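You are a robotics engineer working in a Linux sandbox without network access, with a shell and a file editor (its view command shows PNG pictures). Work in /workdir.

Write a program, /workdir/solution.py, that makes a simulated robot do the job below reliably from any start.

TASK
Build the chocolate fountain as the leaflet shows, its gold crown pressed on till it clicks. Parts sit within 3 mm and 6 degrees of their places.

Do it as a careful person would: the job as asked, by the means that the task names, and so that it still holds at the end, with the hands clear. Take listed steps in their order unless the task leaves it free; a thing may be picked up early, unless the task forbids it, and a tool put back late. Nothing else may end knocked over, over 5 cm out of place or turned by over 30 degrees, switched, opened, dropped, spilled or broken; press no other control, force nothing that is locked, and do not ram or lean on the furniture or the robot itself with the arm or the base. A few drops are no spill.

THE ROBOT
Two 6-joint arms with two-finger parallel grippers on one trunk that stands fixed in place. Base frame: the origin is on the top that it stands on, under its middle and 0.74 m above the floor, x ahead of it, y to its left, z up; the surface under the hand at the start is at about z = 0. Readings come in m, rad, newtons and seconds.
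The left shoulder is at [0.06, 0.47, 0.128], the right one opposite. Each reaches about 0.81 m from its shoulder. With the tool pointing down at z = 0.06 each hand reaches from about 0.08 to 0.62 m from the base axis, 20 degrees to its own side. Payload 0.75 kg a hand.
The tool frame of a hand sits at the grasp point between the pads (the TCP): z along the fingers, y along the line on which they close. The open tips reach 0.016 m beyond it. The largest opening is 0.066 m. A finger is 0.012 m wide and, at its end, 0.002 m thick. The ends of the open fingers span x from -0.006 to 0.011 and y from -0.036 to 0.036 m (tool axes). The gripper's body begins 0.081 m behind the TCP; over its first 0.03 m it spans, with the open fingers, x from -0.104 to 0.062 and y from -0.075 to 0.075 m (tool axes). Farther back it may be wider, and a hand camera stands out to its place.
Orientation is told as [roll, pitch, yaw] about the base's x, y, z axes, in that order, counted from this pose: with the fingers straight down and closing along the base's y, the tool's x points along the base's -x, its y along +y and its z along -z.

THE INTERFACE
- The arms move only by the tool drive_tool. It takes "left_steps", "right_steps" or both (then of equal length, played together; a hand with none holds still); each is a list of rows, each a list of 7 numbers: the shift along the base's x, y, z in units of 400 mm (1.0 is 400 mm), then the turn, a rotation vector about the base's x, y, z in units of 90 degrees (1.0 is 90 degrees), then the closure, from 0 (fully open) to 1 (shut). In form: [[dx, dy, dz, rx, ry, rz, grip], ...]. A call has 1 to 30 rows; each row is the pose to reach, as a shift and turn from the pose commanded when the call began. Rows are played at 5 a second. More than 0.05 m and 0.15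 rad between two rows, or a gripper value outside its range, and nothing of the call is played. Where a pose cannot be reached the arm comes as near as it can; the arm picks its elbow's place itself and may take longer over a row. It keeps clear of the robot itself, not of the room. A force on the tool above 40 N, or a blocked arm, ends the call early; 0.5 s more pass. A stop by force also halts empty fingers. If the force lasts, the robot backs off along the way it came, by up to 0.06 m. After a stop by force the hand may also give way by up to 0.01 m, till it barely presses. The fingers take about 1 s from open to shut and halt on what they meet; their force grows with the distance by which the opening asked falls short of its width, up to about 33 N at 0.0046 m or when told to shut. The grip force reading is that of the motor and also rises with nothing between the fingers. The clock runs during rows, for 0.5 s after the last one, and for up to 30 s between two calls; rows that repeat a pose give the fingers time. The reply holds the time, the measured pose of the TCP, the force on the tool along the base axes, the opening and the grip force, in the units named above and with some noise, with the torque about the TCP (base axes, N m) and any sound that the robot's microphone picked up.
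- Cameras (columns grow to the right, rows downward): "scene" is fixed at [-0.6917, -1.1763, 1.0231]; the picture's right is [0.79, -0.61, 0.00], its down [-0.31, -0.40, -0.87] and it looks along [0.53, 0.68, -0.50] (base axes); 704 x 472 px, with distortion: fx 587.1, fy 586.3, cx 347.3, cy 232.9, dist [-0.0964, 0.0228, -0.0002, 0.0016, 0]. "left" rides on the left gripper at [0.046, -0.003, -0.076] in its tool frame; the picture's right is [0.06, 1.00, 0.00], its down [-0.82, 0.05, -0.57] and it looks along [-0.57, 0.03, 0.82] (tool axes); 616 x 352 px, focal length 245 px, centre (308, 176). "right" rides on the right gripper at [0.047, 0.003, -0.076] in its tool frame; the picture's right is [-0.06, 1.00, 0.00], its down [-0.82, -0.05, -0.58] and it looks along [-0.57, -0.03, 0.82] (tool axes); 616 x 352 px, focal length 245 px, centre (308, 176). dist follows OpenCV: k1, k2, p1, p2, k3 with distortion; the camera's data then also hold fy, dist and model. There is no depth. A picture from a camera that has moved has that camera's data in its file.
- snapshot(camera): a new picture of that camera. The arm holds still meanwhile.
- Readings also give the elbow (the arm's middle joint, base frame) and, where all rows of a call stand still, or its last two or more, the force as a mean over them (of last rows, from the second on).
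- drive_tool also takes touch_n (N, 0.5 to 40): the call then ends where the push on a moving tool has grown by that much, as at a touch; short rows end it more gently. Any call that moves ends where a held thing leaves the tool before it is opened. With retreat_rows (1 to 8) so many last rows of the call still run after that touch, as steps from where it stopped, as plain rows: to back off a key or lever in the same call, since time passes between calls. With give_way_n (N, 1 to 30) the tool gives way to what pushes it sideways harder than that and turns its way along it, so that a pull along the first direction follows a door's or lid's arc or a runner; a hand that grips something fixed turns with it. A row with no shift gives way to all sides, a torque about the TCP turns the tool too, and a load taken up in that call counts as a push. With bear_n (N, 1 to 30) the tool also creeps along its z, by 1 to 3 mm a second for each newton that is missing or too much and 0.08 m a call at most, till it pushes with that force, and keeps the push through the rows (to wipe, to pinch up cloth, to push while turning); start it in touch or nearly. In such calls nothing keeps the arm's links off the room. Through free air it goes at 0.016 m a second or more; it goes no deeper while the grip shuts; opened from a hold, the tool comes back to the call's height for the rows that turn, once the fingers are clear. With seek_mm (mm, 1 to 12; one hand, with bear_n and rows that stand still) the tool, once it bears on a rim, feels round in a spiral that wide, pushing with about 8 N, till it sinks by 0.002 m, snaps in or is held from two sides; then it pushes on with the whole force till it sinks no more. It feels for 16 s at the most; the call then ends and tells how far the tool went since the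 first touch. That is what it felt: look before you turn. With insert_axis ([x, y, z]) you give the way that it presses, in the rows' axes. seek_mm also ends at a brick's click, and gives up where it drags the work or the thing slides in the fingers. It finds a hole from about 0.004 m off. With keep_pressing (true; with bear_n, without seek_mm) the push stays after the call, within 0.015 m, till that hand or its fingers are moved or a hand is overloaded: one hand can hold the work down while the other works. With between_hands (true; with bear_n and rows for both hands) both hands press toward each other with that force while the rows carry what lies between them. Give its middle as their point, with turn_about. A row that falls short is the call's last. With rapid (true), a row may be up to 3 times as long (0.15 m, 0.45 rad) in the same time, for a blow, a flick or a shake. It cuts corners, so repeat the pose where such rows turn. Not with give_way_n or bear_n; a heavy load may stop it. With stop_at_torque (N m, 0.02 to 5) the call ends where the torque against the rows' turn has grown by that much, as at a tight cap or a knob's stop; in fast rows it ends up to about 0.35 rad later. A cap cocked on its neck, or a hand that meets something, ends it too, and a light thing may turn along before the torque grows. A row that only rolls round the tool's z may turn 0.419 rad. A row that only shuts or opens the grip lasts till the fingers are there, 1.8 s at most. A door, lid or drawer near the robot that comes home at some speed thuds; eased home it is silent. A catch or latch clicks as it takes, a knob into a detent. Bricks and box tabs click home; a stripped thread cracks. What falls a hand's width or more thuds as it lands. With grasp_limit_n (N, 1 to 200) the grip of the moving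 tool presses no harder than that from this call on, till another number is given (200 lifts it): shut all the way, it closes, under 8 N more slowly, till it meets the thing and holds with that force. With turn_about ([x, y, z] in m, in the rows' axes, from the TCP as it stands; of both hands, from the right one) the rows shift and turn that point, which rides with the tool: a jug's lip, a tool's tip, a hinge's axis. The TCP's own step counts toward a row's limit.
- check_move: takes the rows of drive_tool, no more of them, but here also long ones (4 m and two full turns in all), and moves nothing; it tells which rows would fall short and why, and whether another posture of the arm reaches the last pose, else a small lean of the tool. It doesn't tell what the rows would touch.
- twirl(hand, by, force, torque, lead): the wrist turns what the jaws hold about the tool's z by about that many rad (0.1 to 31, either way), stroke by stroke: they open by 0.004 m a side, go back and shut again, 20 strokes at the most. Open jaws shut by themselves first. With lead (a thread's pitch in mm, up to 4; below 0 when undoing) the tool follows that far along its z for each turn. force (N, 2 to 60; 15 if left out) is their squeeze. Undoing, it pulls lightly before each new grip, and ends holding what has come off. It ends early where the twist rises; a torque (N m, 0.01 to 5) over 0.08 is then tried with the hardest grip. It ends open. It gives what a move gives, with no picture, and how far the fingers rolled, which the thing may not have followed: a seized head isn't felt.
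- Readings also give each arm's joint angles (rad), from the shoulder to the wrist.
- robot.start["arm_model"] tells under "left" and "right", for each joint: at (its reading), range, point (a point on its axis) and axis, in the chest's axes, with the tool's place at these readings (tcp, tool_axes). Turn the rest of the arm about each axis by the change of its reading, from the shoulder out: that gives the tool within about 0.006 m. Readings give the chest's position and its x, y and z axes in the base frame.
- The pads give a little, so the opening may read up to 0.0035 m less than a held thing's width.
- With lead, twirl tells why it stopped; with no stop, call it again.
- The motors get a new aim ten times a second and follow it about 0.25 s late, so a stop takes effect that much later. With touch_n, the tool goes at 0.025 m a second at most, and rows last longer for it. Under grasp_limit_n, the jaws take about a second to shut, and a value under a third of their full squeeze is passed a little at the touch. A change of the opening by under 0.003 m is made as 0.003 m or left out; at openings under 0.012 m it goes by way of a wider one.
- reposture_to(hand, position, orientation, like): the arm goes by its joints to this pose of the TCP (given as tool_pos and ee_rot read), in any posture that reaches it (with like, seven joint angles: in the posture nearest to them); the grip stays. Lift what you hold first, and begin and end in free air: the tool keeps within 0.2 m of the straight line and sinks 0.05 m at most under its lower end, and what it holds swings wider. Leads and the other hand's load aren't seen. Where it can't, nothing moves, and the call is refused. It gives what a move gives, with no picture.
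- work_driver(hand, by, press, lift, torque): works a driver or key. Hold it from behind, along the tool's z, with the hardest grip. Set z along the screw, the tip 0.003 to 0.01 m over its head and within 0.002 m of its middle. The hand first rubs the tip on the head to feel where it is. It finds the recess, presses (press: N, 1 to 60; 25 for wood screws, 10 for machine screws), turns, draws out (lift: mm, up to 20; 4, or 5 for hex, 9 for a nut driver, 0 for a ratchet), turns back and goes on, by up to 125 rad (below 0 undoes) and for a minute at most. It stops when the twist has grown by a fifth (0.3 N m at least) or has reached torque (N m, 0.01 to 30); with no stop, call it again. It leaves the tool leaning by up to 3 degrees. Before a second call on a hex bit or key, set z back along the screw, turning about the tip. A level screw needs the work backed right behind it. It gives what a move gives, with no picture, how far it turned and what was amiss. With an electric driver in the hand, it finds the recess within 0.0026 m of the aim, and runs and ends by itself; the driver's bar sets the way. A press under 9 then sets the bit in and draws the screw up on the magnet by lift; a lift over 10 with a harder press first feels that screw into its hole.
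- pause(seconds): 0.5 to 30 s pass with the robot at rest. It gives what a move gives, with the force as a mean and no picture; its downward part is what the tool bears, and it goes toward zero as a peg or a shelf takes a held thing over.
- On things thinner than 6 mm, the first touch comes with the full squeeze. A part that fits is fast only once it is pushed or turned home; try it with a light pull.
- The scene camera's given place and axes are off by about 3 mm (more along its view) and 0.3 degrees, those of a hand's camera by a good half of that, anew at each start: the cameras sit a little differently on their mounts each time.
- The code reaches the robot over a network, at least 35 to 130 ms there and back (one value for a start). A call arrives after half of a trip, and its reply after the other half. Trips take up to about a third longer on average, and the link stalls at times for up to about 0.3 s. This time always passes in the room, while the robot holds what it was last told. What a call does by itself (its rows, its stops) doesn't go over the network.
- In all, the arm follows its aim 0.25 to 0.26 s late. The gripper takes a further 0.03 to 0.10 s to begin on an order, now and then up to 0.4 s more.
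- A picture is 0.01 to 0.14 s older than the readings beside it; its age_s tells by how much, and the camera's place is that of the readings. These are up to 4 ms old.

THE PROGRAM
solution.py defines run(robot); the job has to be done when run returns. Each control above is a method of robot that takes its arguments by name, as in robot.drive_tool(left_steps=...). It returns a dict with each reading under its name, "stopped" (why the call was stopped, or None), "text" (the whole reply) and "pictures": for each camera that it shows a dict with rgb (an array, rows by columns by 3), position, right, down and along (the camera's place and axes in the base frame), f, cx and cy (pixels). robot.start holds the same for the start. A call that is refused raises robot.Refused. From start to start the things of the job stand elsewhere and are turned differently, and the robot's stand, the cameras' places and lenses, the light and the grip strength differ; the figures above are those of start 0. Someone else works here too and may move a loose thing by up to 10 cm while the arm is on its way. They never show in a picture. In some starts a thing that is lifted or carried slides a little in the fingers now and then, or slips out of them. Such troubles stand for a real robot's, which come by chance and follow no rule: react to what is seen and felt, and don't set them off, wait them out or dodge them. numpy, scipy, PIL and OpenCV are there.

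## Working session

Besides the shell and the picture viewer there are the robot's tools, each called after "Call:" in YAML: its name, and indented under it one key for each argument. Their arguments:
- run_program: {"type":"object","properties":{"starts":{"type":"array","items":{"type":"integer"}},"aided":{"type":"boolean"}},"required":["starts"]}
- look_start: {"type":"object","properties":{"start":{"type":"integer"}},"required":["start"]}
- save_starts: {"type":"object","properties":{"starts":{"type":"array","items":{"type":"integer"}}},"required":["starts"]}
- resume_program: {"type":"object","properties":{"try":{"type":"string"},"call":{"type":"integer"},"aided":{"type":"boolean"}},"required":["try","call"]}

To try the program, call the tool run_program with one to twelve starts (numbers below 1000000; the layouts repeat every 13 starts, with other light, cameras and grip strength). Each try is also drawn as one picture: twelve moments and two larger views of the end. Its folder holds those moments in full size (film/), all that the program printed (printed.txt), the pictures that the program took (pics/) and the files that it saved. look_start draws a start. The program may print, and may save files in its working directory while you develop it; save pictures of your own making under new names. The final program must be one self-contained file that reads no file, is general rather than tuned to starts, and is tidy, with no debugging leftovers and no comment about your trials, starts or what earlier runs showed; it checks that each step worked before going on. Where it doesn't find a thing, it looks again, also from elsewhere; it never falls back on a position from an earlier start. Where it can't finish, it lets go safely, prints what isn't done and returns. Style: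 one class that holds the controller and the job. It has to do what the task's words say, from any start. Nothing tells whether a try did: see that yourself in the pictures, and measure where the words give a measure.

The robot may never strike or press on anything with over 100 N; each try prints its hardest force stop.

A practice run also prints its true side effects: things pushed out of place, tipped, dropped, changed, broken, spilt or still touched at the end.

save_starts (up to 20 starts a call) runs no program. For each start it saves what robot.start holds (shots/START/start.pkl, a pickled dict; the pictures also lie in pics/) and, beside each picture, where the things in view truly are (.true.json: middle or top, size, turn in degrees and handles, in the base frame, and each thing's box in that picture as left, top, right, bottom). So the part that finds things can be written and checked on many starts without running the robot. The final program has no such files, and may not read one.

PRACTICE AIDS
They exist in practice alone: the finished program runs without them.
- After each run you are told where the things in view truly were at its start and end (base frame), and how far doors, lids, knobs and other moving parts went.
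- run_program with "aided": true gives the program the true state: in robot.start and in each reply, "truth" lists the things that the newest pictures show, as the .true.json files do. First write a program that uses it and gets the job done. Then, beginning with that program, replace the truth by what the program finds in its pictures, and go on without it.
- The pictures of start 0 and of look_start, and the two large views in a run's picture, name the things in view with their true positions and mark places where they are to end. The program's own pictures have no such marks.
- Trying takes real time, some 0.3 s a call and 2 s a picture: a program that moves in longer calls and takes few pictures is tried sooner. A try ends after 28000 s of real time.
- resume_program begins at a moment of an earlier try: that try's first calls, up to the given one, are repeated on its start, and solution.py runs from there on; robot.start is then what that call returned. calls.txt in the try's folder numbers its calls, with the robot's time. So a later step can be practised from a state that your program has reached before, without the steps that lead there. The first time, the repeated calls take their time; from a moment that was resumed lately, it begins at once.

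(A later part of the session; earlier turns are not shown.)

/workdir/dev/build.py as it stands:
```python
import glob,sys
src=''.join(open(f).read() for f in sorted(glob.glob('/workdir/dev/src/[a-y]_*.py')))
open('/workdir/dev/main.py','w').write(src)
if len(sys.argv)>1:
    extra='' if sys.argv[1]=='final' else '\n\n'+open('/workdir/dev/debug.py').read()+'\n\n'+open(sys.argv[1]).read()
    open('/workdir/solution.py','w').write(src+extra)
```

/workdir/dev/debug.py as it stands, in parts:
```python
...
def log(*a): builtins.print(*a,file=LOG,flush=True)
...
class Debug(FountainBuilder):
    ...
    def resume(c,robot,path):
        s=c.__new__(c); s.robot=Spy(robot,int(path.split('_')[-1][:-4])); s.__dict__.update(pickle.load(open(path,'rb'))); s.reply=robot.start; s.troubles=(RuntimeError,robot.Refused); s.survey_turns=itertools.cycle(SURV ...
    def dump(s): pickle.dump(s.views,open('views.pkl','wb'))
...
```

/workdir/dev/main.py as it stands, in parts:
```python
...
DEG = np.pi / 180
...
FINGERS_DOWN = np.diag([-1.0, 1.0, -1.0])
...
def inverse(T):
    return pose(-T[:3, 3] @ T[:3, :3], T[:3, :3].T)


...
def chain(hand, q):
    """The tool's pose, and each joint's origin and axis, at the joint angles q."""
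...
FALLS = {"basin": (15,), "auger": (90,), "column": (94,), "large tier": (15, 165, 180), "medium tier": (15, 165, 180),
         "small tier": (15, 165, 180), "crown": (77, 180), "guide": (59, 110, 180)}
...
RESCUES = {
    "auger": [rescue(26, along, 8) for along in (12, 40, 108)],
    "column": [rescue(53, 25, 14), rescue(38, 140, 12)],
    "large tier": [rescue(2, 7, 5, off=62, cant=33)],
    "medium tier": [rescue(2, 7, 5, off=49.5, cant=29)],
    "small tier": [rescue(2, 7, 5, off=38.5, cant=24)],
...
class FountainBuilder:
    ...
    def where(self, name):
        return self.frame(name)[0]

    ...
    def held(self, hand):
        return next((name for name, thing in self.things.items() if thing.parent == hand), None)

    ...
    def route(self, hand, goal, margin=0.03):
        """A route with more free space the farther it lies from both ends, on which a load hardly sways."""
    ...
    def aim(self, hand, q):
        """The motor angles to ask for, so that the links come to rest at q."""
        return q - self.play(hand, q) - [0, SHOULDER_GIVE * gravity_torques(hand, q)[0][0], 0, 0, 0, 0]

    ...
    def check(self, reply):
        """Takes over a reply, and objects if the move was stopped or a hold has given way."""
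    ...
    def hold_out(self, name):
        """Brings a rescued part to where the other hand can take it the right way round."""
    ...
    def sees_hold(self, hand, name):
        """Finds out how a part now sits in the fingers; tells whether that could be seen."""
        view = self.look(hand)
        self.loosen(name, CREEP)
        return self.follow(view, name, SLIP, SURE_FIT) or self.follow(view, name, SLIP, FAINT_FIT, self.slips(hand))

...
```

Call:
run_program:
  starts: [106,108,111,112]
  aided: true

```text
start 106: the program ran to its end; ended at 952 s after 619 calls; force stops 0; side effects: none; picture: runs/040_start106/film.png
truly, at the start (base frame, m): fountain basin middle [0.17, 0.083, 0.018], turned 175.0 degrees; auger middle [0.175, 0.282, 0.093], turned -86.0 degrees; fountain column middle [0.358, 0.35, 0.078], turned -17.0 degrees; large fountain tier middle [0.246, -0.38, 0.017], turned -91.0 degrees; medium fountain tier middle [0.489, -0.549, 0.016], turned -26.0 degrees; small fountain tier middle [0.448, -0.329, 0.014], turned 139.0 degrees; auger guide middle [0.622, -0.156, 0.017], turned -85.0 degrees; fountain crown middle [0.154, -0.142, 0.013], turned -48.0 degrees; fountain base middle [0.375, -0.1, 0.058], turned -90.0 degrees; fountain leaflet middle [0.56, 0.221, 0.133], turned -90.0 degrees; auger holder middle [0.175, 0.282, 0.017], turned -86.0 degrees
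truly, at the end (base frame, m): fountain basin middle [0.375, -0.101, 0.088], turned 146.0 degrees; auger middle [0.289, 0.173, 0.013], turned 109.0 degrees; fountain column middle [0.358, 0.35, 0.078], turned -17.0 degrees; large fountain tier middle [0.246, -0.38, 0.017], turned -91.0 degrees; medium fountain tier middle [0.489, -0.549, 0.016], turned -26.0 degrees; small fountain tier middle [0.448, -0.329, 0.014], turned 139.0 degrees; auger guide middle [0.622, -0.156, 0.017], turned -85.0 degrees; fountain crown middle [0.154, -0.142, 0.013], turned -48.0 degrees; rose bush middle [0.265, 0.51, 0.033], turned -90.0 degrees; rose bush middle [0.33, 0.51, 0.033], turned -90.0 degrees; podium middle [0.405, 0.51, 0.023], turned -90.0 degrees; auger holder middle [0.176, 0.285, 0.017], turned -86.0 degrees; blue racehorse middle [0.26, 0.615, 0.038], turned -90.0 degrees; purple racehorse middle [0.31, 0.615, 0.038], turned -90.0 degrees; parts holder middle [0.338, 0.57, 0.009], turned -90.0 degrees; red racehorse middle [0.36, 0.615, 0.038], turned -90.0 degrees
DROP auger want 90 h 8 [356. 212.]
Trouble with the auger: test drop
FOUND auger tilt 0 [355. 213.  72.] true [0.289, 0.173, 0.013] 90
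Trouble with the auger: the auger is not to be found
FOUND auger tilt 0 [355. 213.  72.] true [0.289, 0.173, 0.013] 90
Trouble with the auger: the auger is not to be found
FOUND auger tilt 0 [355. 213.  72.] true [0.289, 0.173, 0.013] 90
Trouble with the auger: the auger is not to be found
FOUND auger tilt 0 [355. 213.  72.] true [0.289, 0.173, 0.013] 90
Trouble with the auger: the auger is not to be found
Giving up: the auger could not be put on
Not done: auger, column, large tier, medium tier, small tier, crown, guide

start 108: the program ran to its end; ended at 1579 s after 1138 calls; force stops 1, the hardest at 42 N; side effects: none; picture: runs/040_start108/film.png
truly, at the start (base frame, m): fountain basin middle [0.224, 0.26, 0.018], turned 179.0 degrees; auger middle [0.294, 0.444, 0.093], turned -119.0 degrees; fountain column middle [0.377, 0.276, 0.078], turned -116.0 degrees; large fountain tier middle [0.151, -0.063, 0.017], turned -97.0 degrees; medium fountain tier middle [0.14, -0.235, 0.016], turned -153.0 degrees; small fountain tier middle [0.513, -0.079, 0.014], turned 97.0 degrees; auger guide middle [0.274, -0.481, 0.017], turned -113.0 degrees; fountain crown middle [0.306, -0.161, 0.013], turned 135.0 degrees; fountain base middle [0.325, 0.05, 0.058], turned -90.0 degrees; fountain leaflet middle [0.561, 0.252, 0.133], turned -92.0 degrees; auger holder middle [0.294, 0.444, 0.017], turned -119.0 degrees
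truly, at the end (base frame, m): 
DROP auger want 90 h 38 [227. 317.]
Trouble with the auger: test drop
FOUND auger tilt 85 [252. 193.  12.] true [0.251, 0.194, 0.013] 90
Trouble with the auger: stopped in row 1 (left hand): the force on the tool passed its limit at 42 N (the readings are from after the stop); the commanded pose is now the measured one
FOUND auger tilt 87 [251. 193.  10.] true [0.25, 0.195, 0.013] 90
Trouble with the auger: no hand can get at the auger
FOUND auger tilt 90 [251. 193.  10.] true [0.25, 0.195, 0.013] 90
DROP column want 94 h 8 [243. 275.]
Trouble with the column: test drop
FOUND column tilt 90 [298. 335.  26.] true [0.301, 0.338, 0.026] 90
DROP large tier want 180 h 143 [ 410. -166.]
Trouble with the large tier: test drop
FOUND large tier tilt 180 [ 390. -179.   17.] true [0.394, -0.174, 0.017] 180
DROP medium tier want 180 h 143 [ 527. -428.]
Trouble with the medium tier: test drop
FOUND medium tier tilt 180 [ 503. -409.   15.] true [0.49, -0.408, 0.022] 167
Trouble with the medium tier: it found no way there; nothing moved
DROP small tier want 180 h 143 [ 423. -420.]
Trouble with the small tier: test drop
FOUND small tier tilt 180 [ 386. -385.   14.] true [0.394, -0.383, 0.019] 178
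Trouble with the small tier: the fingers have no proper hold of the small tier
FOUND small tier tilt 180 [ 387. -385.   14.] true [0.391, -0.38, 0.014] 180
Trouble with the small tier: the fingers have no proper hold of the small tier
FOUND small tier tilt 180 [ 387. -385.   14.] true [0.391, -0.38, 0.014] 180
Trouble with the small tier: the fingers have no proper hold of the small tier
FOUND small tier tilt 180 [ 387. -385.   14.] true [0.391, -0.38, 0.014] 180
Trouble with the small tier: the fingers have no proper hold of the small tier
Giving up: the small tier could not be put on
Not done: small tier, crown, guide

start 111: the program ran to its end; ended at 482 s after 319 calls; force stops 0; side effects: none; picture: runs/040_start111/film.png
truly, at the start (base frame, m): fountain basin middle [0.312, 0.203, 0.018], turned -6.0 degrees; auger middle [0.236, 0.399, 0.093], turned -60.0 degrees; fountain column middle [0.388, 0.398, 0.078], turned 93.0 degrees; large fountain tier middle [0.288, -0.178, 0.017], turned 93.0 degrees; medium fountain tier middle [0.106, -0.274, 0.016], turned -49.0 degrees; small fountain tier middle [0.553, -0.232, 0.014], turned -13.0 degrees; auger guide middle [0.572, -0.362, 0.017], turned 146.0 degrees; fountain crown middle [0.438, -0.204, 0.013], turned -161.0 degrees; fountain base middle [0.375, 0.0, 0.058], turned -90.0 degrees; fountain leaflet middle [0.606, 0.107, 0.133], turned -90.0 degrees; auger holder middle [0.236, 0.399, 0.017], turned -60.0 degrees
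truly, at the end (base frame, m): fountain basin middle [0.375, 0.0, 0.088], turned -55.0 degrees; auger middle [0.401, 0.213, 0.013], turned -150.0 degrees; fountain column middle [0.388, 0.398, 0.078], turned 93.0 degrees; large fountain tier middle [0.288, -0.178, 0.017], turned 93.0 degrees; medium fountain tier middle [0.106, -0.274, 0.016], turned -49.0 degrees; small fountain tier middle [0.553, -0.232, 0.014], turned -13.0 degrees; auger guide middle [0.572, -0.362, 0.017], turned 146.0 degrees; fountain crown middle [0.438, -0.204, 0.013], turned -161.0 degrees; auger holder middle [0.235, 0.398, 0.017], turned -59.0 degrees; rose bush middle [0.265, 0.61, 0.033], turned -90.0 degrees; rose bush middle [0.33, 0.61, 0.033], turned -90.0 degrees; podium middle [0.405, 0.61, 0.023], turned -90.0 degrees; parts holder middle [0.338, 0.67, 0.009], turned -90.0 degrees; blue racehorse middle [0.26, 0.715, 0.038], turned -90.0 degrees; red racehorse middle [0.36, 0.715, 0.038], turned -90.0 degrees
DROP auger want 90 h 23 [498. 370.]
Trouble with the auger: test drop
FOUND auger tilt 90 [461. 296.  12.] true [0.461, 0.299, 0.013] 90
Trouble with the auger: no hand can get at the auger
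Trouble with the auger: no hand can get at the auger
Trouble with the auger: no hand can get at the auger
Trouble with the auger: the auger has slipped
Giving up: the auger could not be put on
Not done: auger, column, large tier, medium tier, small tier, crown, guide

start 112: the program ran to its end; ended at 1333 s after 973 calls; force stops 0; side effects: none; picture: runs/040_start112/film.png
truly, at the start (base frame, m): fountain basin middle [0.242, 0.292, 0.018], turned -74.0 degrees; auger middle [0.341, 0.49, 0.093], turned -101.0 degrees; fountain column middle [0.412, 0.324, 0.078], turned 123.0 degrees; large fountain tier middle [0.192, -0.18, 0.017], turned 177.0 degrees; medium fountain tier middle [0.293, -0.391, 0.016], turned -43.0 degrees; small fountain tier middle [0.507, -0.103, 0.014], turned -141.0 degrees; auger guide middle [0.347, -0.12, 0.017], turned -127.0 degrees; fountain crown middle [0.533, -0.28, 0.013], turned 76.0 degrees; fountain base middle [0.325, 0.05, 0.058], turned -90.0 degrees; fountain leaflet middle [0.577, 0.23, 0.133], turned -92.0 degrees; auger holder middle [0.341, 0.49, 0.017], turned -101.0 degrees
truly, at the end (base frame, m): fountain basin middle [0.325, 0.049, 0.088], turned -48.0 degrees; auger middle [0.325, 0.05, 0.175], turned -94.0 degrees; fountain column middle [0.325, 0.049, 0.152], turned 141.0 degrees; large fountain tier middle [0.326, 0.049, 0.129], turned -126.0 degrees; medium fountain tier middle [0.325, 0.049, 0.166], turned -93.0 degrees; small fountain tier middle [0.37, -0.354, 0.014], turned -47.0 degrees; auger guide middle [0.347, -0.12, 0.017], turned -127.0 degrees; fountain crown middle [0.533, -0.28, 0.013], turned 76.0 degrees; auger holder middle [0.338, 0.49, 0.017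], turned -101.0 degrees; rose bush middle [0.28, 0.66, 0.033], turned -90.0 degrees; rose bush middle [0.215, 0.66, 0.033], turned -90.0 degrees; podium middle [0.355, 0.66, 0.023], turned -90.0 degrees; fountain leaflet middle [0.577, 0.23, 0.133], turned -92.0 degrees
DROP auger want 90 h 38 [242. 288.]
Trouble with the auger: test drop
FOUND auger tilt 94 [166. 267.  10.] true [0.156, 0.27, 0.013] 90
DROP column want 94 h 8 [228. 376.]
Trouble with the column: test drop
FOUND column tilt 94 [209. 299.  24.] true [0.198, 0.299, 0.025] 94
DROP large tier want 180 h 113 [ 204. -178.]
Trouble with the large tier: test drop
FOUND large tier tilt 180 [ 203. -127.   17.] true [0.192, -0.13, 0.017] 180
Trouble with the large tier: the large tier is not where it was
FOUND large tier tilt 180 [ 210. -198.   17.] true [0.199, -0.201, 0.017] 180
Trouble with the large tier: the fingers have no proper hold of the large tier
FOUND large tier tilt 180 [ 211. -198.   17.] true [0.2, -0.202, 0.017] 180
Trouble with the large tier: it found no way there; nothing moved
Trouble with the medium tier: it found no way there; nothing moved
DROP small tier want 180 h 143 [ 399. -300.]
Trouble with the small tier: test drop
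FOUND small tier tilt 180 [ 379. -355.   14.] true [0.368, -0.355, 0.014] 180
Trouble with the small tier: the fingers have no proper hold of the small tier
FOUND small tier tilt 180 [ 380. -355.   14.] true [0.368, -0.355, 0.014] 180
Trouble with the small tier: the fingers have no proper hold of the small tier
FOUND small tier tilt 180 [ 381. -354.   14.] true [0.369, -0.355, 0.014] 180
Trouble with the small tier: the fingers have no proper hold of the small tier
FOUND small tier tilt 180 [ 381. -354.   14.] true [0.37, -0.354, 0.014] 180
Trouble with the small tier: the fingers have no proper hold of the small tier
Giving up: the small tier could not be put on
Not done: small tier, crown, guide
```

```bash
cd /workdir; rm -rf runs/040_start1*/pics; for r in 108 112; do echo == $r; grep -B1 "no proper hold" runs/040_start$r/log.txt | grep drive | cut -c1-130; done; echo; awk '/FOUND auger tilt 85/{f=1} f{print} /RECOVER/&&f{exit}' runs/040_start108/log.txt | grep -v "every row" | cut -c1-190; grep -h "REFUSED" runs/040_start1*/log.txt | cut -c1-420
```

```text
== 108
  drive 1034 right cmd [0. 0. 0.] [0. 0. 0.] got [ 1.2 -0.6  1.1] [-0.3 -0.4  0.4] gap 6.3 F [-1.2 -0.4 10.3]  
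  drive 1066 right cmd [0. 0. 0.] [0. 0. 0.] got [ 1.3 -0.9  1.3] [-0.3 -0.3  0.2] gap 6.7 F [-2.2 -1.6 10.9]  
  drive 1098 right cmd [0. 0. 0.] [0. 0. 0.] got [ 1.1 -0.6  0.7] [-0.2 -0.3  0.4] gap 7.0 F [-2.6 -0.5  8. ]  
  drive 1130 right cmd [0. 0. 0.] [0. 0. 0.] got [ 1.2 -0.8  1.8] [-0.1 -0.4  0.2] gap 6.3 F [-1.9  0.3 11.1]  
== 112
  drive 603 right cmd [0. 0. 0.] [0. 0. 0.] got [0.7 0.6 0.3] [-0.1 -0.3  0.6] gap 5.2 F [-2.1  0.8  7.6]  
  drive 872 right cmd [0. 0. 0.] [0. 0. 0.] got [ 2.4 -0.4  2.1] [ 0.  -0.5  0.1] gap 5.5 F [-4.2 -1.3 10.2]  
  drive 903 right cmd [0. 0. 0.] [0. 0. 0.] got [ 2.1 -0.6  1.6] [-0.2 -0.3  0.1] gap 6.0 F [-4.  -3.3 11.4]  
  drive 934 right cmd [0. 0. 0.] [0. 0. 0.] got [2.1 0.1 2. ] [ 0.1 -0.7  0.1] gap 5.5 F [-5.3 -0.9 12.2]  
  drive 965 right cmd [0. 0. 0.] [0. 0. 0.] got [ 2.2 -0.5  2.4] [ 0.1 -0.6  0. ] gap 5.0 F [-4.7 -3.   9.7]  

PRINT FOUND auger tilt 85 [252. 193.  12.] true [0.251, 0.194, 0.013] 90
PLAN auger left tilt 36 yaw -145 w 26 direct False q [  41.8   10.1  128.6   48.3   50.8 -135.5]
  drive 239 left cmd [0. 0. 0.] [0. 0. 0.] got [-0.6  0.7 -0.9] [-0.  0. -0.] gap 52.2 F [ 2.3 -0.8  0.4]  
    guess auger on None 1 views 1 poses -> True [307.8 238.4   5.8] yaw -48
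    fit 242 left auger+0 n0 sc 0.84 sur 4.2 [-1.5  1.8 13. ] [ 3.8 11.2  6.9]
    fit 242 left auger+0 n0 sc 0.87 sur 2.4 [-1.5  1.9 14. ] [ 3.5 10.4  6. ]
    guess auger on None 1 views 1 poses -> True [301.1 237.2   7.3] yaw -48
    fit 245 left auger+0 n0 sc 0.72 sur 1.4 [-0.6  1.7 -0.5] [ 0.6  6.  14.1]
    fit 245 left auger+0 n0 sc 0.70 sur 0.8 [ 0.4  1.8 -0.8] [0.7 2.7 5.8]
  drive 246 left cmd [-11.4  -8.9  -5.2] [ 2.7 -1.8  2.5] got [-13.3  -9.  -15.6] [ 3.2 -0.2  2.2] gap 52.2 F [ 9.5 -4.9 -1.6]  
    guess auger on None 1 views 1 poses -> True [301.1 236.8  10.1] yaw -48
    fit 247 left auger+0 n0 sc 0.74 sur 0.3 [ 0.1  0.5 -1.3] [ 0.8 -1.9 -4.2]
    fit 247 left auger+0 n0 sc 0.75 sur 0.3 [ 0.1  0.5 -1.3] [ 0.7 -2.  -4.4]
  drive 248 left cmd [-12.1 -18.3 -26.9] [-0.2 -1.9  0.2] got [-10.3 -19.  -16.8] [-0.6 -3.4  0.3] gap 52.2 F [1.6 0.6 4.1]  
    guess auger on None 1 views 1 poses -> True [301.4 237.8  11.5] yaw -47
    fit 249 left auger+0 n0 sc 0.74 sur 0.4 [ 0.5  0.2 -0.9] [ 1.  -2.4 -5.2]
    fit 249 left auger+0 n0 sc 0.74 sur 0.4 [ 1.   0.1 -0.8] [ 1.1 -4.3 -9.2]
  drive 250 left cmd [ -9.9 -10.2 -32.7] [ 0.  0. -0.] got [-10.  -11.5 -32.9] [-0.4  0.1  0.3] gap 52.2 F [1.6 0.1 5.4]  
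    guess auger on None 1 views 1 poses -> True [301.7 238.5  13.1] yaw -48
    fit 251 left auger+0 n0 sc 0.66 sur 0.0 [-0.2  0.2  0.2] [0.  0.7 1.5]
    fit 251 left auger+0 n0 sc 0.65 sur 0.1 [0.7 0.1 0.2] [ 0.2 -2.2 -5. ]
  drive 252 left cmd [-3.1 -3.  -8.3] [ 0.  0. -0.] got [-3.8 -3.1 -9.1] [-0.2  0.1  0. ] gap 52.2 F [ 2.9 -0.8  4.5]  
  drive 253 left cmd [-0.8 -2.  -3.5] [ 0.  0. -0.] got [-1.  -1.8 -3.3] [ 0.   0.1 -0.1] gap 52.2 F [2.2 2.7 9.5]  
  drive 254 left cmd [-0.6 -1.5 -2.7] [ 0.  0. -0.] got [ 0.2 -0.2 -0.1] [ 0.  -0.   0.1] gap 52.5 F [ 2.1  9.2 19.3]  
  drive 255 left cmd [-0.8 -1.2 -2.6] [ 1.5  0.6 -0.3] got [ 0.2 -0.2 -0.6] [1.2 0.5 0.1] gap 52.5 F [-3.8 15.1 19.7]  
  drive 256 left cmd [-1.  -1.1 -2.1] [ 0.  0. -0.] got [ 0.1 -0.2 -0.1] [-0.1 -0.1  0.1] gap 52.9 F [-0.6 17.6 24.1]  
   ! 257 drive_tool stopped in row 1 (left hand): the force on the tool passed its limit at 42 N (the readings are from after the stop); the commanded pose is now the measured one ['stops so
  drive 257 left cmd [0. 0. 0.] [0. 0. 0.] got [-2.7 -1.1 -1.3] [ 0.1  0.8 -0.2] gap 34.8 F [ 3.7 -3.9  0.6]  
PRINT Trouble with the auger: stopped in row 1 (left hand): the force on the tool passed its limit at 42 N (the readings are from after the stop); the commanded pose is now the measured one
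RECOVER 257 auger
   ! REFUSED reposture_to it found no way there; nothing moved {'hand': 'left', 'position': [0.3337305207042564, 0.13458290377373025, 0.2674706176603274], 'like': [0.45223518344493785, 0.11242028434388734, 0.0, 2.160139382403431, 1.9737484869210735, 1.4341627659680858, 0.828209949196324], 'orientation': [3.0168867617856074, 1.3588254406951523, -1.7792840433024397]}
   ! REFUSED reposture_to it found no way there; nothing moved {'hand': 'left', 'position': [0.2877625454708117, 0.1336323132759365, 0.28233842569609796], 'like': [0.6137679871394718, -0.07048878723966077, 0.0, 2.4076544340978887, 2.3041509323064067, 1.3200180028597324, 0.5268841248078343], 'orientation': [-2.9259013888064027, 1.2639601830807181, -1.2408084377933613]}
   ! REFUSED reposture_to it found no way there; nothing moved {'hand': 'right', 'position': [0.25665498142432347, -0.24119401418559205, 0.1650274380332488], 'like': [1.5374059838208964, 0.33073598994299996, 0.0, 2.360082159367552, -1.4357612191862268, 1.8747320759579593, -0.37471602697913087], 'orientation': [-2.7789776319981048, 1.3405026247038108, 0.08363797602553391]}
```

```bash
cd /workdir && awk '/FOUND auger/{f=1} f{print}' runs/040_start111/log.txt | grep -v "every row" | grep -E "PLAN|MARK|PRINT|RECOVER|!" | cut -c1-190 | awk '/check_move/{n++; if(n>3) next} {print}' | head -40; grep -n "RECOVER" runs/040_start106/log.txt; python3 tmp/c5.py 040_start106 auger 160 235
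```

```text
PRINT FOUND auger tilt 90 [461. 296.  12.] true [0.461, 0.299, 0.013] 90
PLAN auger left tilt 30 yaw -137 w 26 direct False q [  16.1   33.4   87.8   26.2   76.7 -131.1]
MARK picked auger call 257 t=384.4
MARK held out auger call 261 t=392.3
PRINT Trouble with the auger: no hand can get at the auger
RECOVER 261 auger
MARK held out auger call 268 t=402.1
PRINT Trouble with the auger: no hand can get at the auger
RECOVER 268 auger
MARK held out auger call 274 t=409.3
PRINT Trouble with the auger: no hand can get at the auger
RECOVER 274 auger
PLAN auger left tilt 0 yaw -77 w 26 direct False q [ 27.7  17.3 109.5  -0.3  52.8 -49. ]
MARK picked auger call 311 t=471.0
   ! 313 reposture_to stopped (left hand): the held thing left the tool; the commanded pose is now the measured one ['heard: thud', 'stopped (left hand): the held thing left the tool; the co
PRINT Trouble with the auger: the auger has slipped
PRINT Giving up: the auger could not be put on
PRINT Not done: auger, column, large tier, medium tier, small tier, crown, guide
PRINT cpu 368.975010378
593:RECOVER 158 auger
1692:RECOVER 273 auger
2843:RECOVER 386 auger
3976:RECOVER 500 auger
[166, 169, 173, 176, 178, 181, 185, 187, 191, 193, 196, 198, 200, 202, 207, 209, 213, 215, 217, 219, 221, 223, 227, 229, 232]
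{'name': 'auger', 'centre': [0.289, 0.173, 0.013], 'size': [0.027, 0.027, 0.145], 'yaw': 109.0, 'tilt': 90, 'foot_top_z': [-0.002, 0.029]}Traceback (most recent call last):
  File "/workdir/tmp/c5.py", line 14, in <module>
    for tilt in [0]+[w.tilt for w in RESCUES[name]]:
                     ^^^^^^
AttributeError: 'types.SimpleNamespace' object has no attribute 'tilt'
```

View /workdir/tmp/s.png

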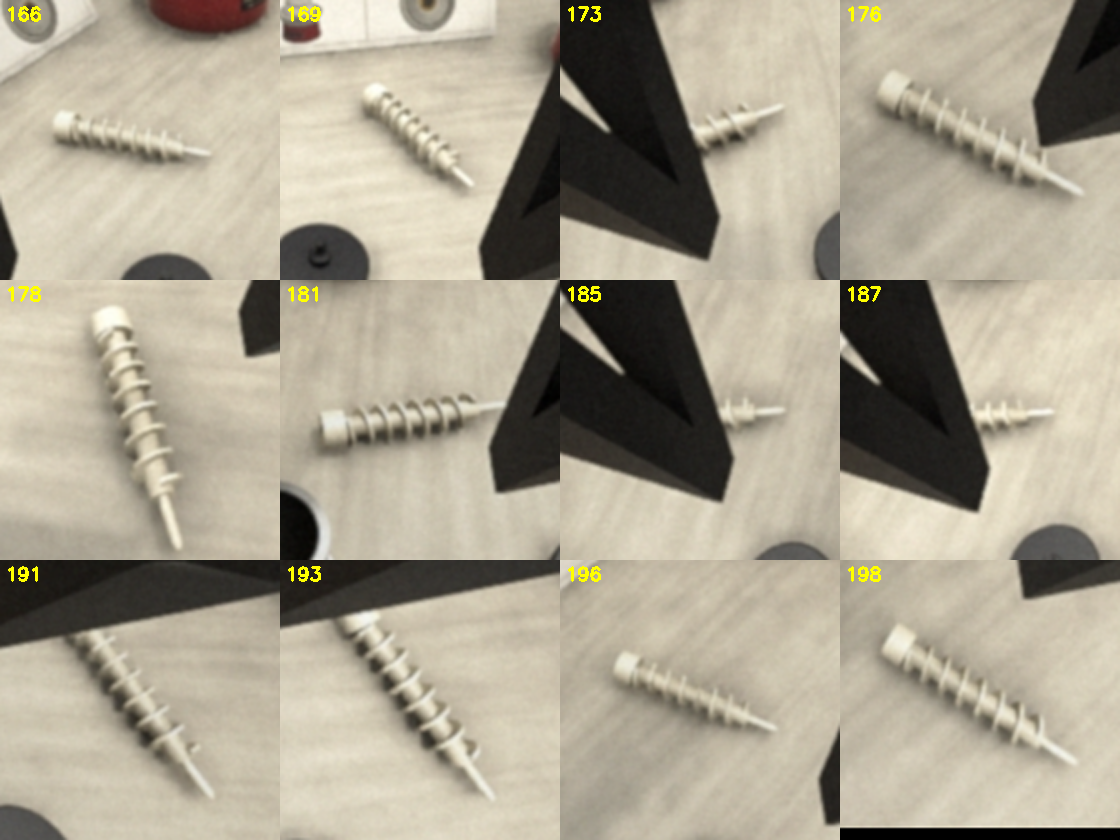

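```bash
cd /workdir && python3 - <<'EOF'
s=open('tmp/c5.py').read()
s=s.replace("[0]+[w.tilt for w in RESCUES[name]]","np.r_[0,FALLS[name]]*DEG")
open('tmp/c5.py','w').write(s)
EOF
python3 tmp/c5.py 040_start106 auger 160 232 | tail -4; awk '/RECOVER 274/{f=1} f{print}' runs/040_start111/log.txt | grep -v "every row" | awk '/PLAN/{f=1} f' | cut -c1-140 | head -34; sed -n 310,315p runs/040_start111/calls.txt; ls runs/040_start111/*.pkl
cat > tmp/rr.py <<'EOF'
class Slow(Debug):
    def travel(s,hand,goal):
        if not s.held(hand): return super().travel(hand,goal)
        stops=s.route(hand,goal); log('STOPS',np.array(stops)/DEG)
        for a,b in zip(stops,stops[1:]):
            for q in np.linspace(a,b,5)[1:]:
                m=s.aim(hand,q); T=chain(hand,m)[0]
                s.check(s.robot.reposture_to(hand=hand,position=T[:3,3].tolist(),like=np.insert(m,2,0).tolist(),orientation=Rotation.from_matrix(T[:3,:3]@FINGERS_DOWN).as_euler("xyz").tolist()))
                s.sees_hold(hand,'auger'); log('HOP',s.robot.n,s.gap[hand]*1e3,(inverse(s.where(hand))@s.where('auger'))[:3,2:].T*[[1],[1e3]],s.robot.T['auger']['centre'])
def run(robot):
    b=Slow.resume(robot,'/workdir/runs/040_start111/state_311.pkl')
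    try: b.hold_out('auger')
    except Exception: traceback.print_exc(); log(traceback.format_exc())
    b.dump()
EOF
python3 dev/build.py tmp/rr.py
```

```text
0    m 0.23 c 0.04 [281. 179.  72.] 0 [0.15 0.21 0.29 0.18 0.26 0.14 0.34 0.2  0.16 0.23 0.23 0.2  0.24 0.17]
90    m 0.54 c 0.13 [285. 170.  13.] -163 [0.36 0.43 0.48 0.45 0.47 0.5  0.47 0.56 0.58 0.47 0.36 0.47 0.55 0.5  0.48 0.61]
90    m 0.50 c 0.15 [311. 180.  13.] -163 [0.33 0.41 0.3  0.4  0.46 0.49 0.49 0.6  0.53 0.32 0.36 0.48 0.46 0.44 0.46]
90    m 0.45 c 0.09 [311. 173.  13.] 23 [0.29 0.44 0.42 0.39 0.42 0.47 0.4  0.41 0.54 0.46 0.37 0.41 0.39 0.46 0.39 0.49]
PLAN auger left tilt 0 yaw -77 w 26 direct False q [ 27.7  17.3 109.5  -0.3  52.8 -49. ]
  drive 290 left cmd [0. 0. 0.] [0. 0. 0.] got [-0.2  0.1 -0. ] [-0.  -0.1 -0.1] gap 51.8 F [ 1.9 -1.   1.2]  
    guess auger on None 1 views 1 poses -> True [395.7 307.   12.7] yaw -167
    fit 294 left auger+0 n0 sc 0.84 sur 0.3 [ 0.7 -0.3  2.9] [-0.5  1.8  2.1]
    fit 294 left auger+0 n0 sc 0.84 sur 0.3 [ 0.7 -0.3  2.9] [-0.5  1.6  1.8]
    guess auger on None 1 views 1 poses -> True [396.7 306.7  11.8] yaw -167
    fit 297 left auger+0 n0 sc 0.78 sur 0.2 [ 0.4 -0.6 -1.2] [ 0.4 -6.  -4.3]
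    fit 297 left auger+0 n0 sc 0.77 sur 0.2 [ 0.4 -0.6 -1.2] [ 0.4 -5.9 -4.3]
  drive 298 left cmd [-0.1  0.6 -8.7] [0. 0. 0.] got [-0.6 -0.  -9.9] [-0.   0.  -0.1] gap 51.8 F [ 0.7 -0.6  5. ]  
    guess auger on None 1 views 1 poses -> True [396.  307.7  12.2] yaw -167
    fit 299 left auger+0 n0 sc 0.76 sur 0.0 [0.1 0.2 0.5] [-0.1 -1.9 -1.3]
    fit 299 left auger+0 n0 sc 0.76 sur 0.0 [0.  0.2 0.4] [-0.1 -0.8 -0.5]
  drive 300 left cmd [  0.8   0.3 -44.2] [-0.  0.  0.] got [  0.5  -0.1 -44.7] [0.1 0.  0. ] gap 51.8 F [ 0.9 -0.7  4.7]  
    guess auger on None 1 views 1 poses -> True [396.1 307.3  11.8] yaw -167
    fit 301 left auger+0 n0 sc 0.74 sur 0.0 [-0.1  0.  -0.1] [0.1 2.1 1.1]
    fit 301 left auger+0 n0 sc 0.74 sur 0.1 [-0.2 -0.  -0.2] [0.1 2.6 1.6]
  drive 302 left cmd [  0.4   0.2 -26.1] [0. 0. 0.] got [  0.9  -0.2 -25.2] [-0.   0.  -0.2] gap 51.8 F [ 1.3 -0.9  4.3]  
    guess auger on None 1 views 1 poses -> True [395.9 307.4  12.2] yaw -167
    fit 303 left auger+0 n0 sc 0.69 sur 0.0 [ 0.1 -0.2 -0.1] [ 0.2 -0.8 -0.4]
    fit 303 left auger+0 n0 sc 0.69 sur 0.0 [ 0.  -0.2 -0.2] [ 0.2 -0.4 -0.1]
  drive 304 left cmd [ -0.4   0.7 -10.8] [0. 0. 0.] got [ -0.8   0.2 -11.6] [-0.  0. -0.] gap 51.8 F [ 1.8 -0.8  5.2]  
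  drive 305 left cmd [ 0.5  0.5 -4.2] [0. 0. 0.] got [ 0.5  0.8 -4.9] [ 0.  -0.1 -0.1] gap 51.8 F [ 1.5 -1.   4.2]  
  drive 306 left cmd [ 0.  -0.3 -2.3] [0. 0. 0.] got [-0.2  0.2 -1.9] [-0.   0.1  0.1] gap 51.8 F [0.1 0.1 5.5]  
  drive 307 left cmd [0. 0. 0.] [0. 0. 0.] got [ 0.4 -0.1 -0.3] [-0.1 -0.1  0.3] gap 25.0 F [ 3.1 -1.7 10.1]  
    fit 308 left auger+0 n0 sc 0.64 sur 0.0 [0.8 0.2 0.1] [-0.1  0.1 -0.1]
    fit 308 left auger+0 n0 sc 0.64 sur 0.0 [0.8 0.2 0.1] [-0.1  0.2 -0.1]
  drive 309 left cmd [ 0.   0.  61.3] [0. 0. 0.] got [-4.1  2.1 46. ] [1.  1.8 0.1] gap 25.0 F [ 0.3 -0.9 -6.9]  
  drive 310 left cmd [ 4.1 -2.1 15.3] [-1.  -1.8 -0.1] got [ 5.2 -2.3 15.5] [-0.8 -1.6 -0.5] gap 25.0 F [ 0.5 -0.4 -6.5]  
    fit 311 left auger+0 n0 sc 0.67 sur 0.4 [ 0.3  0.4 -0.8] [-1.  -2.9 -2.1]
    fit 311 left auger+0 n0 sc 0.66 sur 0.0 [-0.1  0.4 -0.9] [-1.2 -0.1  0. ]
MARK picked auger call 311 t=471.0
   ! 313 reposture_to stopped (left hand): the held thing left the tool; the commanded pose is now the measured one ['heard: thud', 'stopped
PRINT Trouble with the auger: the auger has slipped
PRINT Giving up: the auger could not be put on
310 471.0 s drive_tool
311 471.1 s snapshot
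312 472.7 s reposture_to
313 475.8 s reposture_to
314 476.9 s pause
315 478.4 s drive_tool
runs/040_start111/state_131.pkl
runs/040_start111/state_157.pkl
runs/040_start111/state_257.pkl
runs/040_start111/state_261.pkl
runs/040_start111/state_268.pkl
runs/040_start111/state_274.pkl
runs/040_start111/state_311.pkl
runs/040_start111/state_64.pkl
runs/040_start111/state_86.pkl
runs/040_start111/views.pkl
```

Call:
resume_program:
  try: "040_start111"
  call: 311
  aided: true

```text
start 111: the program ran to its end; ended at 475 s after 2 calls; force stops 0; side effects: none; picture: runs/041_start111/film.png
truly, at the start (base frame, m): fountain basin middle [0.312, 0.203, 0.018], turned -6.0 degrees; auger middle [0.236, 0.399, 0.093], turned -60.0 degrees; fountain column middle [0.388, 0.398, 0.078], turned 93.0 degrees; large fountain tier middle [0.288, -0.178, 0.017], turned 93.0 degrees; medium fountain tier middle [0.106, -0.274, 0.016], turned -49.0 degrees; small fountain tier middle [0.553, -0.232, 0.014], turned -13.0 degrees; auger guide middle [0.572, -0.362, 0.017], turned 146.0 degrees; fountain crown middle [0.438, -0.204, 0.013], turned -161.0 degrees; fountain base middle [0.375, 0.0, 0.058], turned -90.0 degrees; fountain leaflet middle [0.606, 0.107, 0.133], turned -90.0 degrees; auger holder middle [0.236, 0.399, 0.017], turned -60.0 degrees
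truly, at the end (base frame, m): fountain basin middle [0.375, 0.0, 0.088], turned -55.0 degrees; auger middle [0.415, 0.161, 0.013], turned -147.0 degrees; fountain column middle [0.388, 0.398, 0.078], turned 93.0 degrees; large fountain tier middle [0.288, -0.178, 0.017], turned 93.0 degrees; medium fountain tier middle [0.106, -0.274, 0.016], turned -49.0 degrees; small fountain tier middle [0.553, -0.232, 0.014], turned -13.0 degrees; auger guide middle [0.572, -0.362, 0.017], turned 146.0 degrees; fountain crown middle [0.438, -0.204, 0.013], turned -161.0 degrees; fountain base middle [0.375, 0.0, 0.058], turned -90.0 degrees; fountain leaflet middle [0.606, 0.107, 0.133], turned -90.0 degrees; auger holder middle [0.235, 0.398, 0.017], turned -59.0 degrees; podium middle [0.405, 0.61, 0.023], turned -90.0 degrees; rose bush middle [0.33, 0.61, 0.033], turned -90.0 degrees; rose bush middle [0.265, 0.61, 0.033], turned -90.0 degrees
Traceback (most recent call last):
  File "solution.py", line 1869, in run
    try: b.hold_out('auger')
         ~~~~~~~~~~^^^^^^^^^
  File "solution.py", line 1841, in hold_out
    super().hold_out(name); s.mark('held out '+name)
    ~~~~~~~~~~~~~~~~^^^^^^
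  File "solution.py", line 1472, in hold_out
    self.travel(giver, q[merit.argmax(), 0])
    ~~~~~~~~~~~^^^^^^^^^^^^^^^^^^^^^^^^^^^^^
  File "solution.py", line 1865, in travel
    s.check(s.robot.reposture_to(hand=hand,position=T[:3,3].tolist(),like=np.insert(m,2,0).tolist(),orientation=Rotation.from_matrix(T[:3,:3]@FINGERS_DOWN).as_euler("xyz").tolist()))
    ~~~~~~~^^^^^^^^^^^^^^^^^^^^^^^^^^^^^^^^^^^^^^^^^^^^^^^^^^^^^^^^^^^^^^^^^^^^^^^^^^^^^^^^^^^^^^^^^^^^^^^^^^^^^^^^^^^^^^^^^^^^^^^^^^^^^^^^^^^^^^^^^^^^^^^^^^^^^^^^^^^^^^^^^^^^^^^^^^^
  File "solution.py", line 1087, in check
    raise RuntimeError(f"the {self.held(hand)} has slipped")
RuntimeError: the auger has slipped
```

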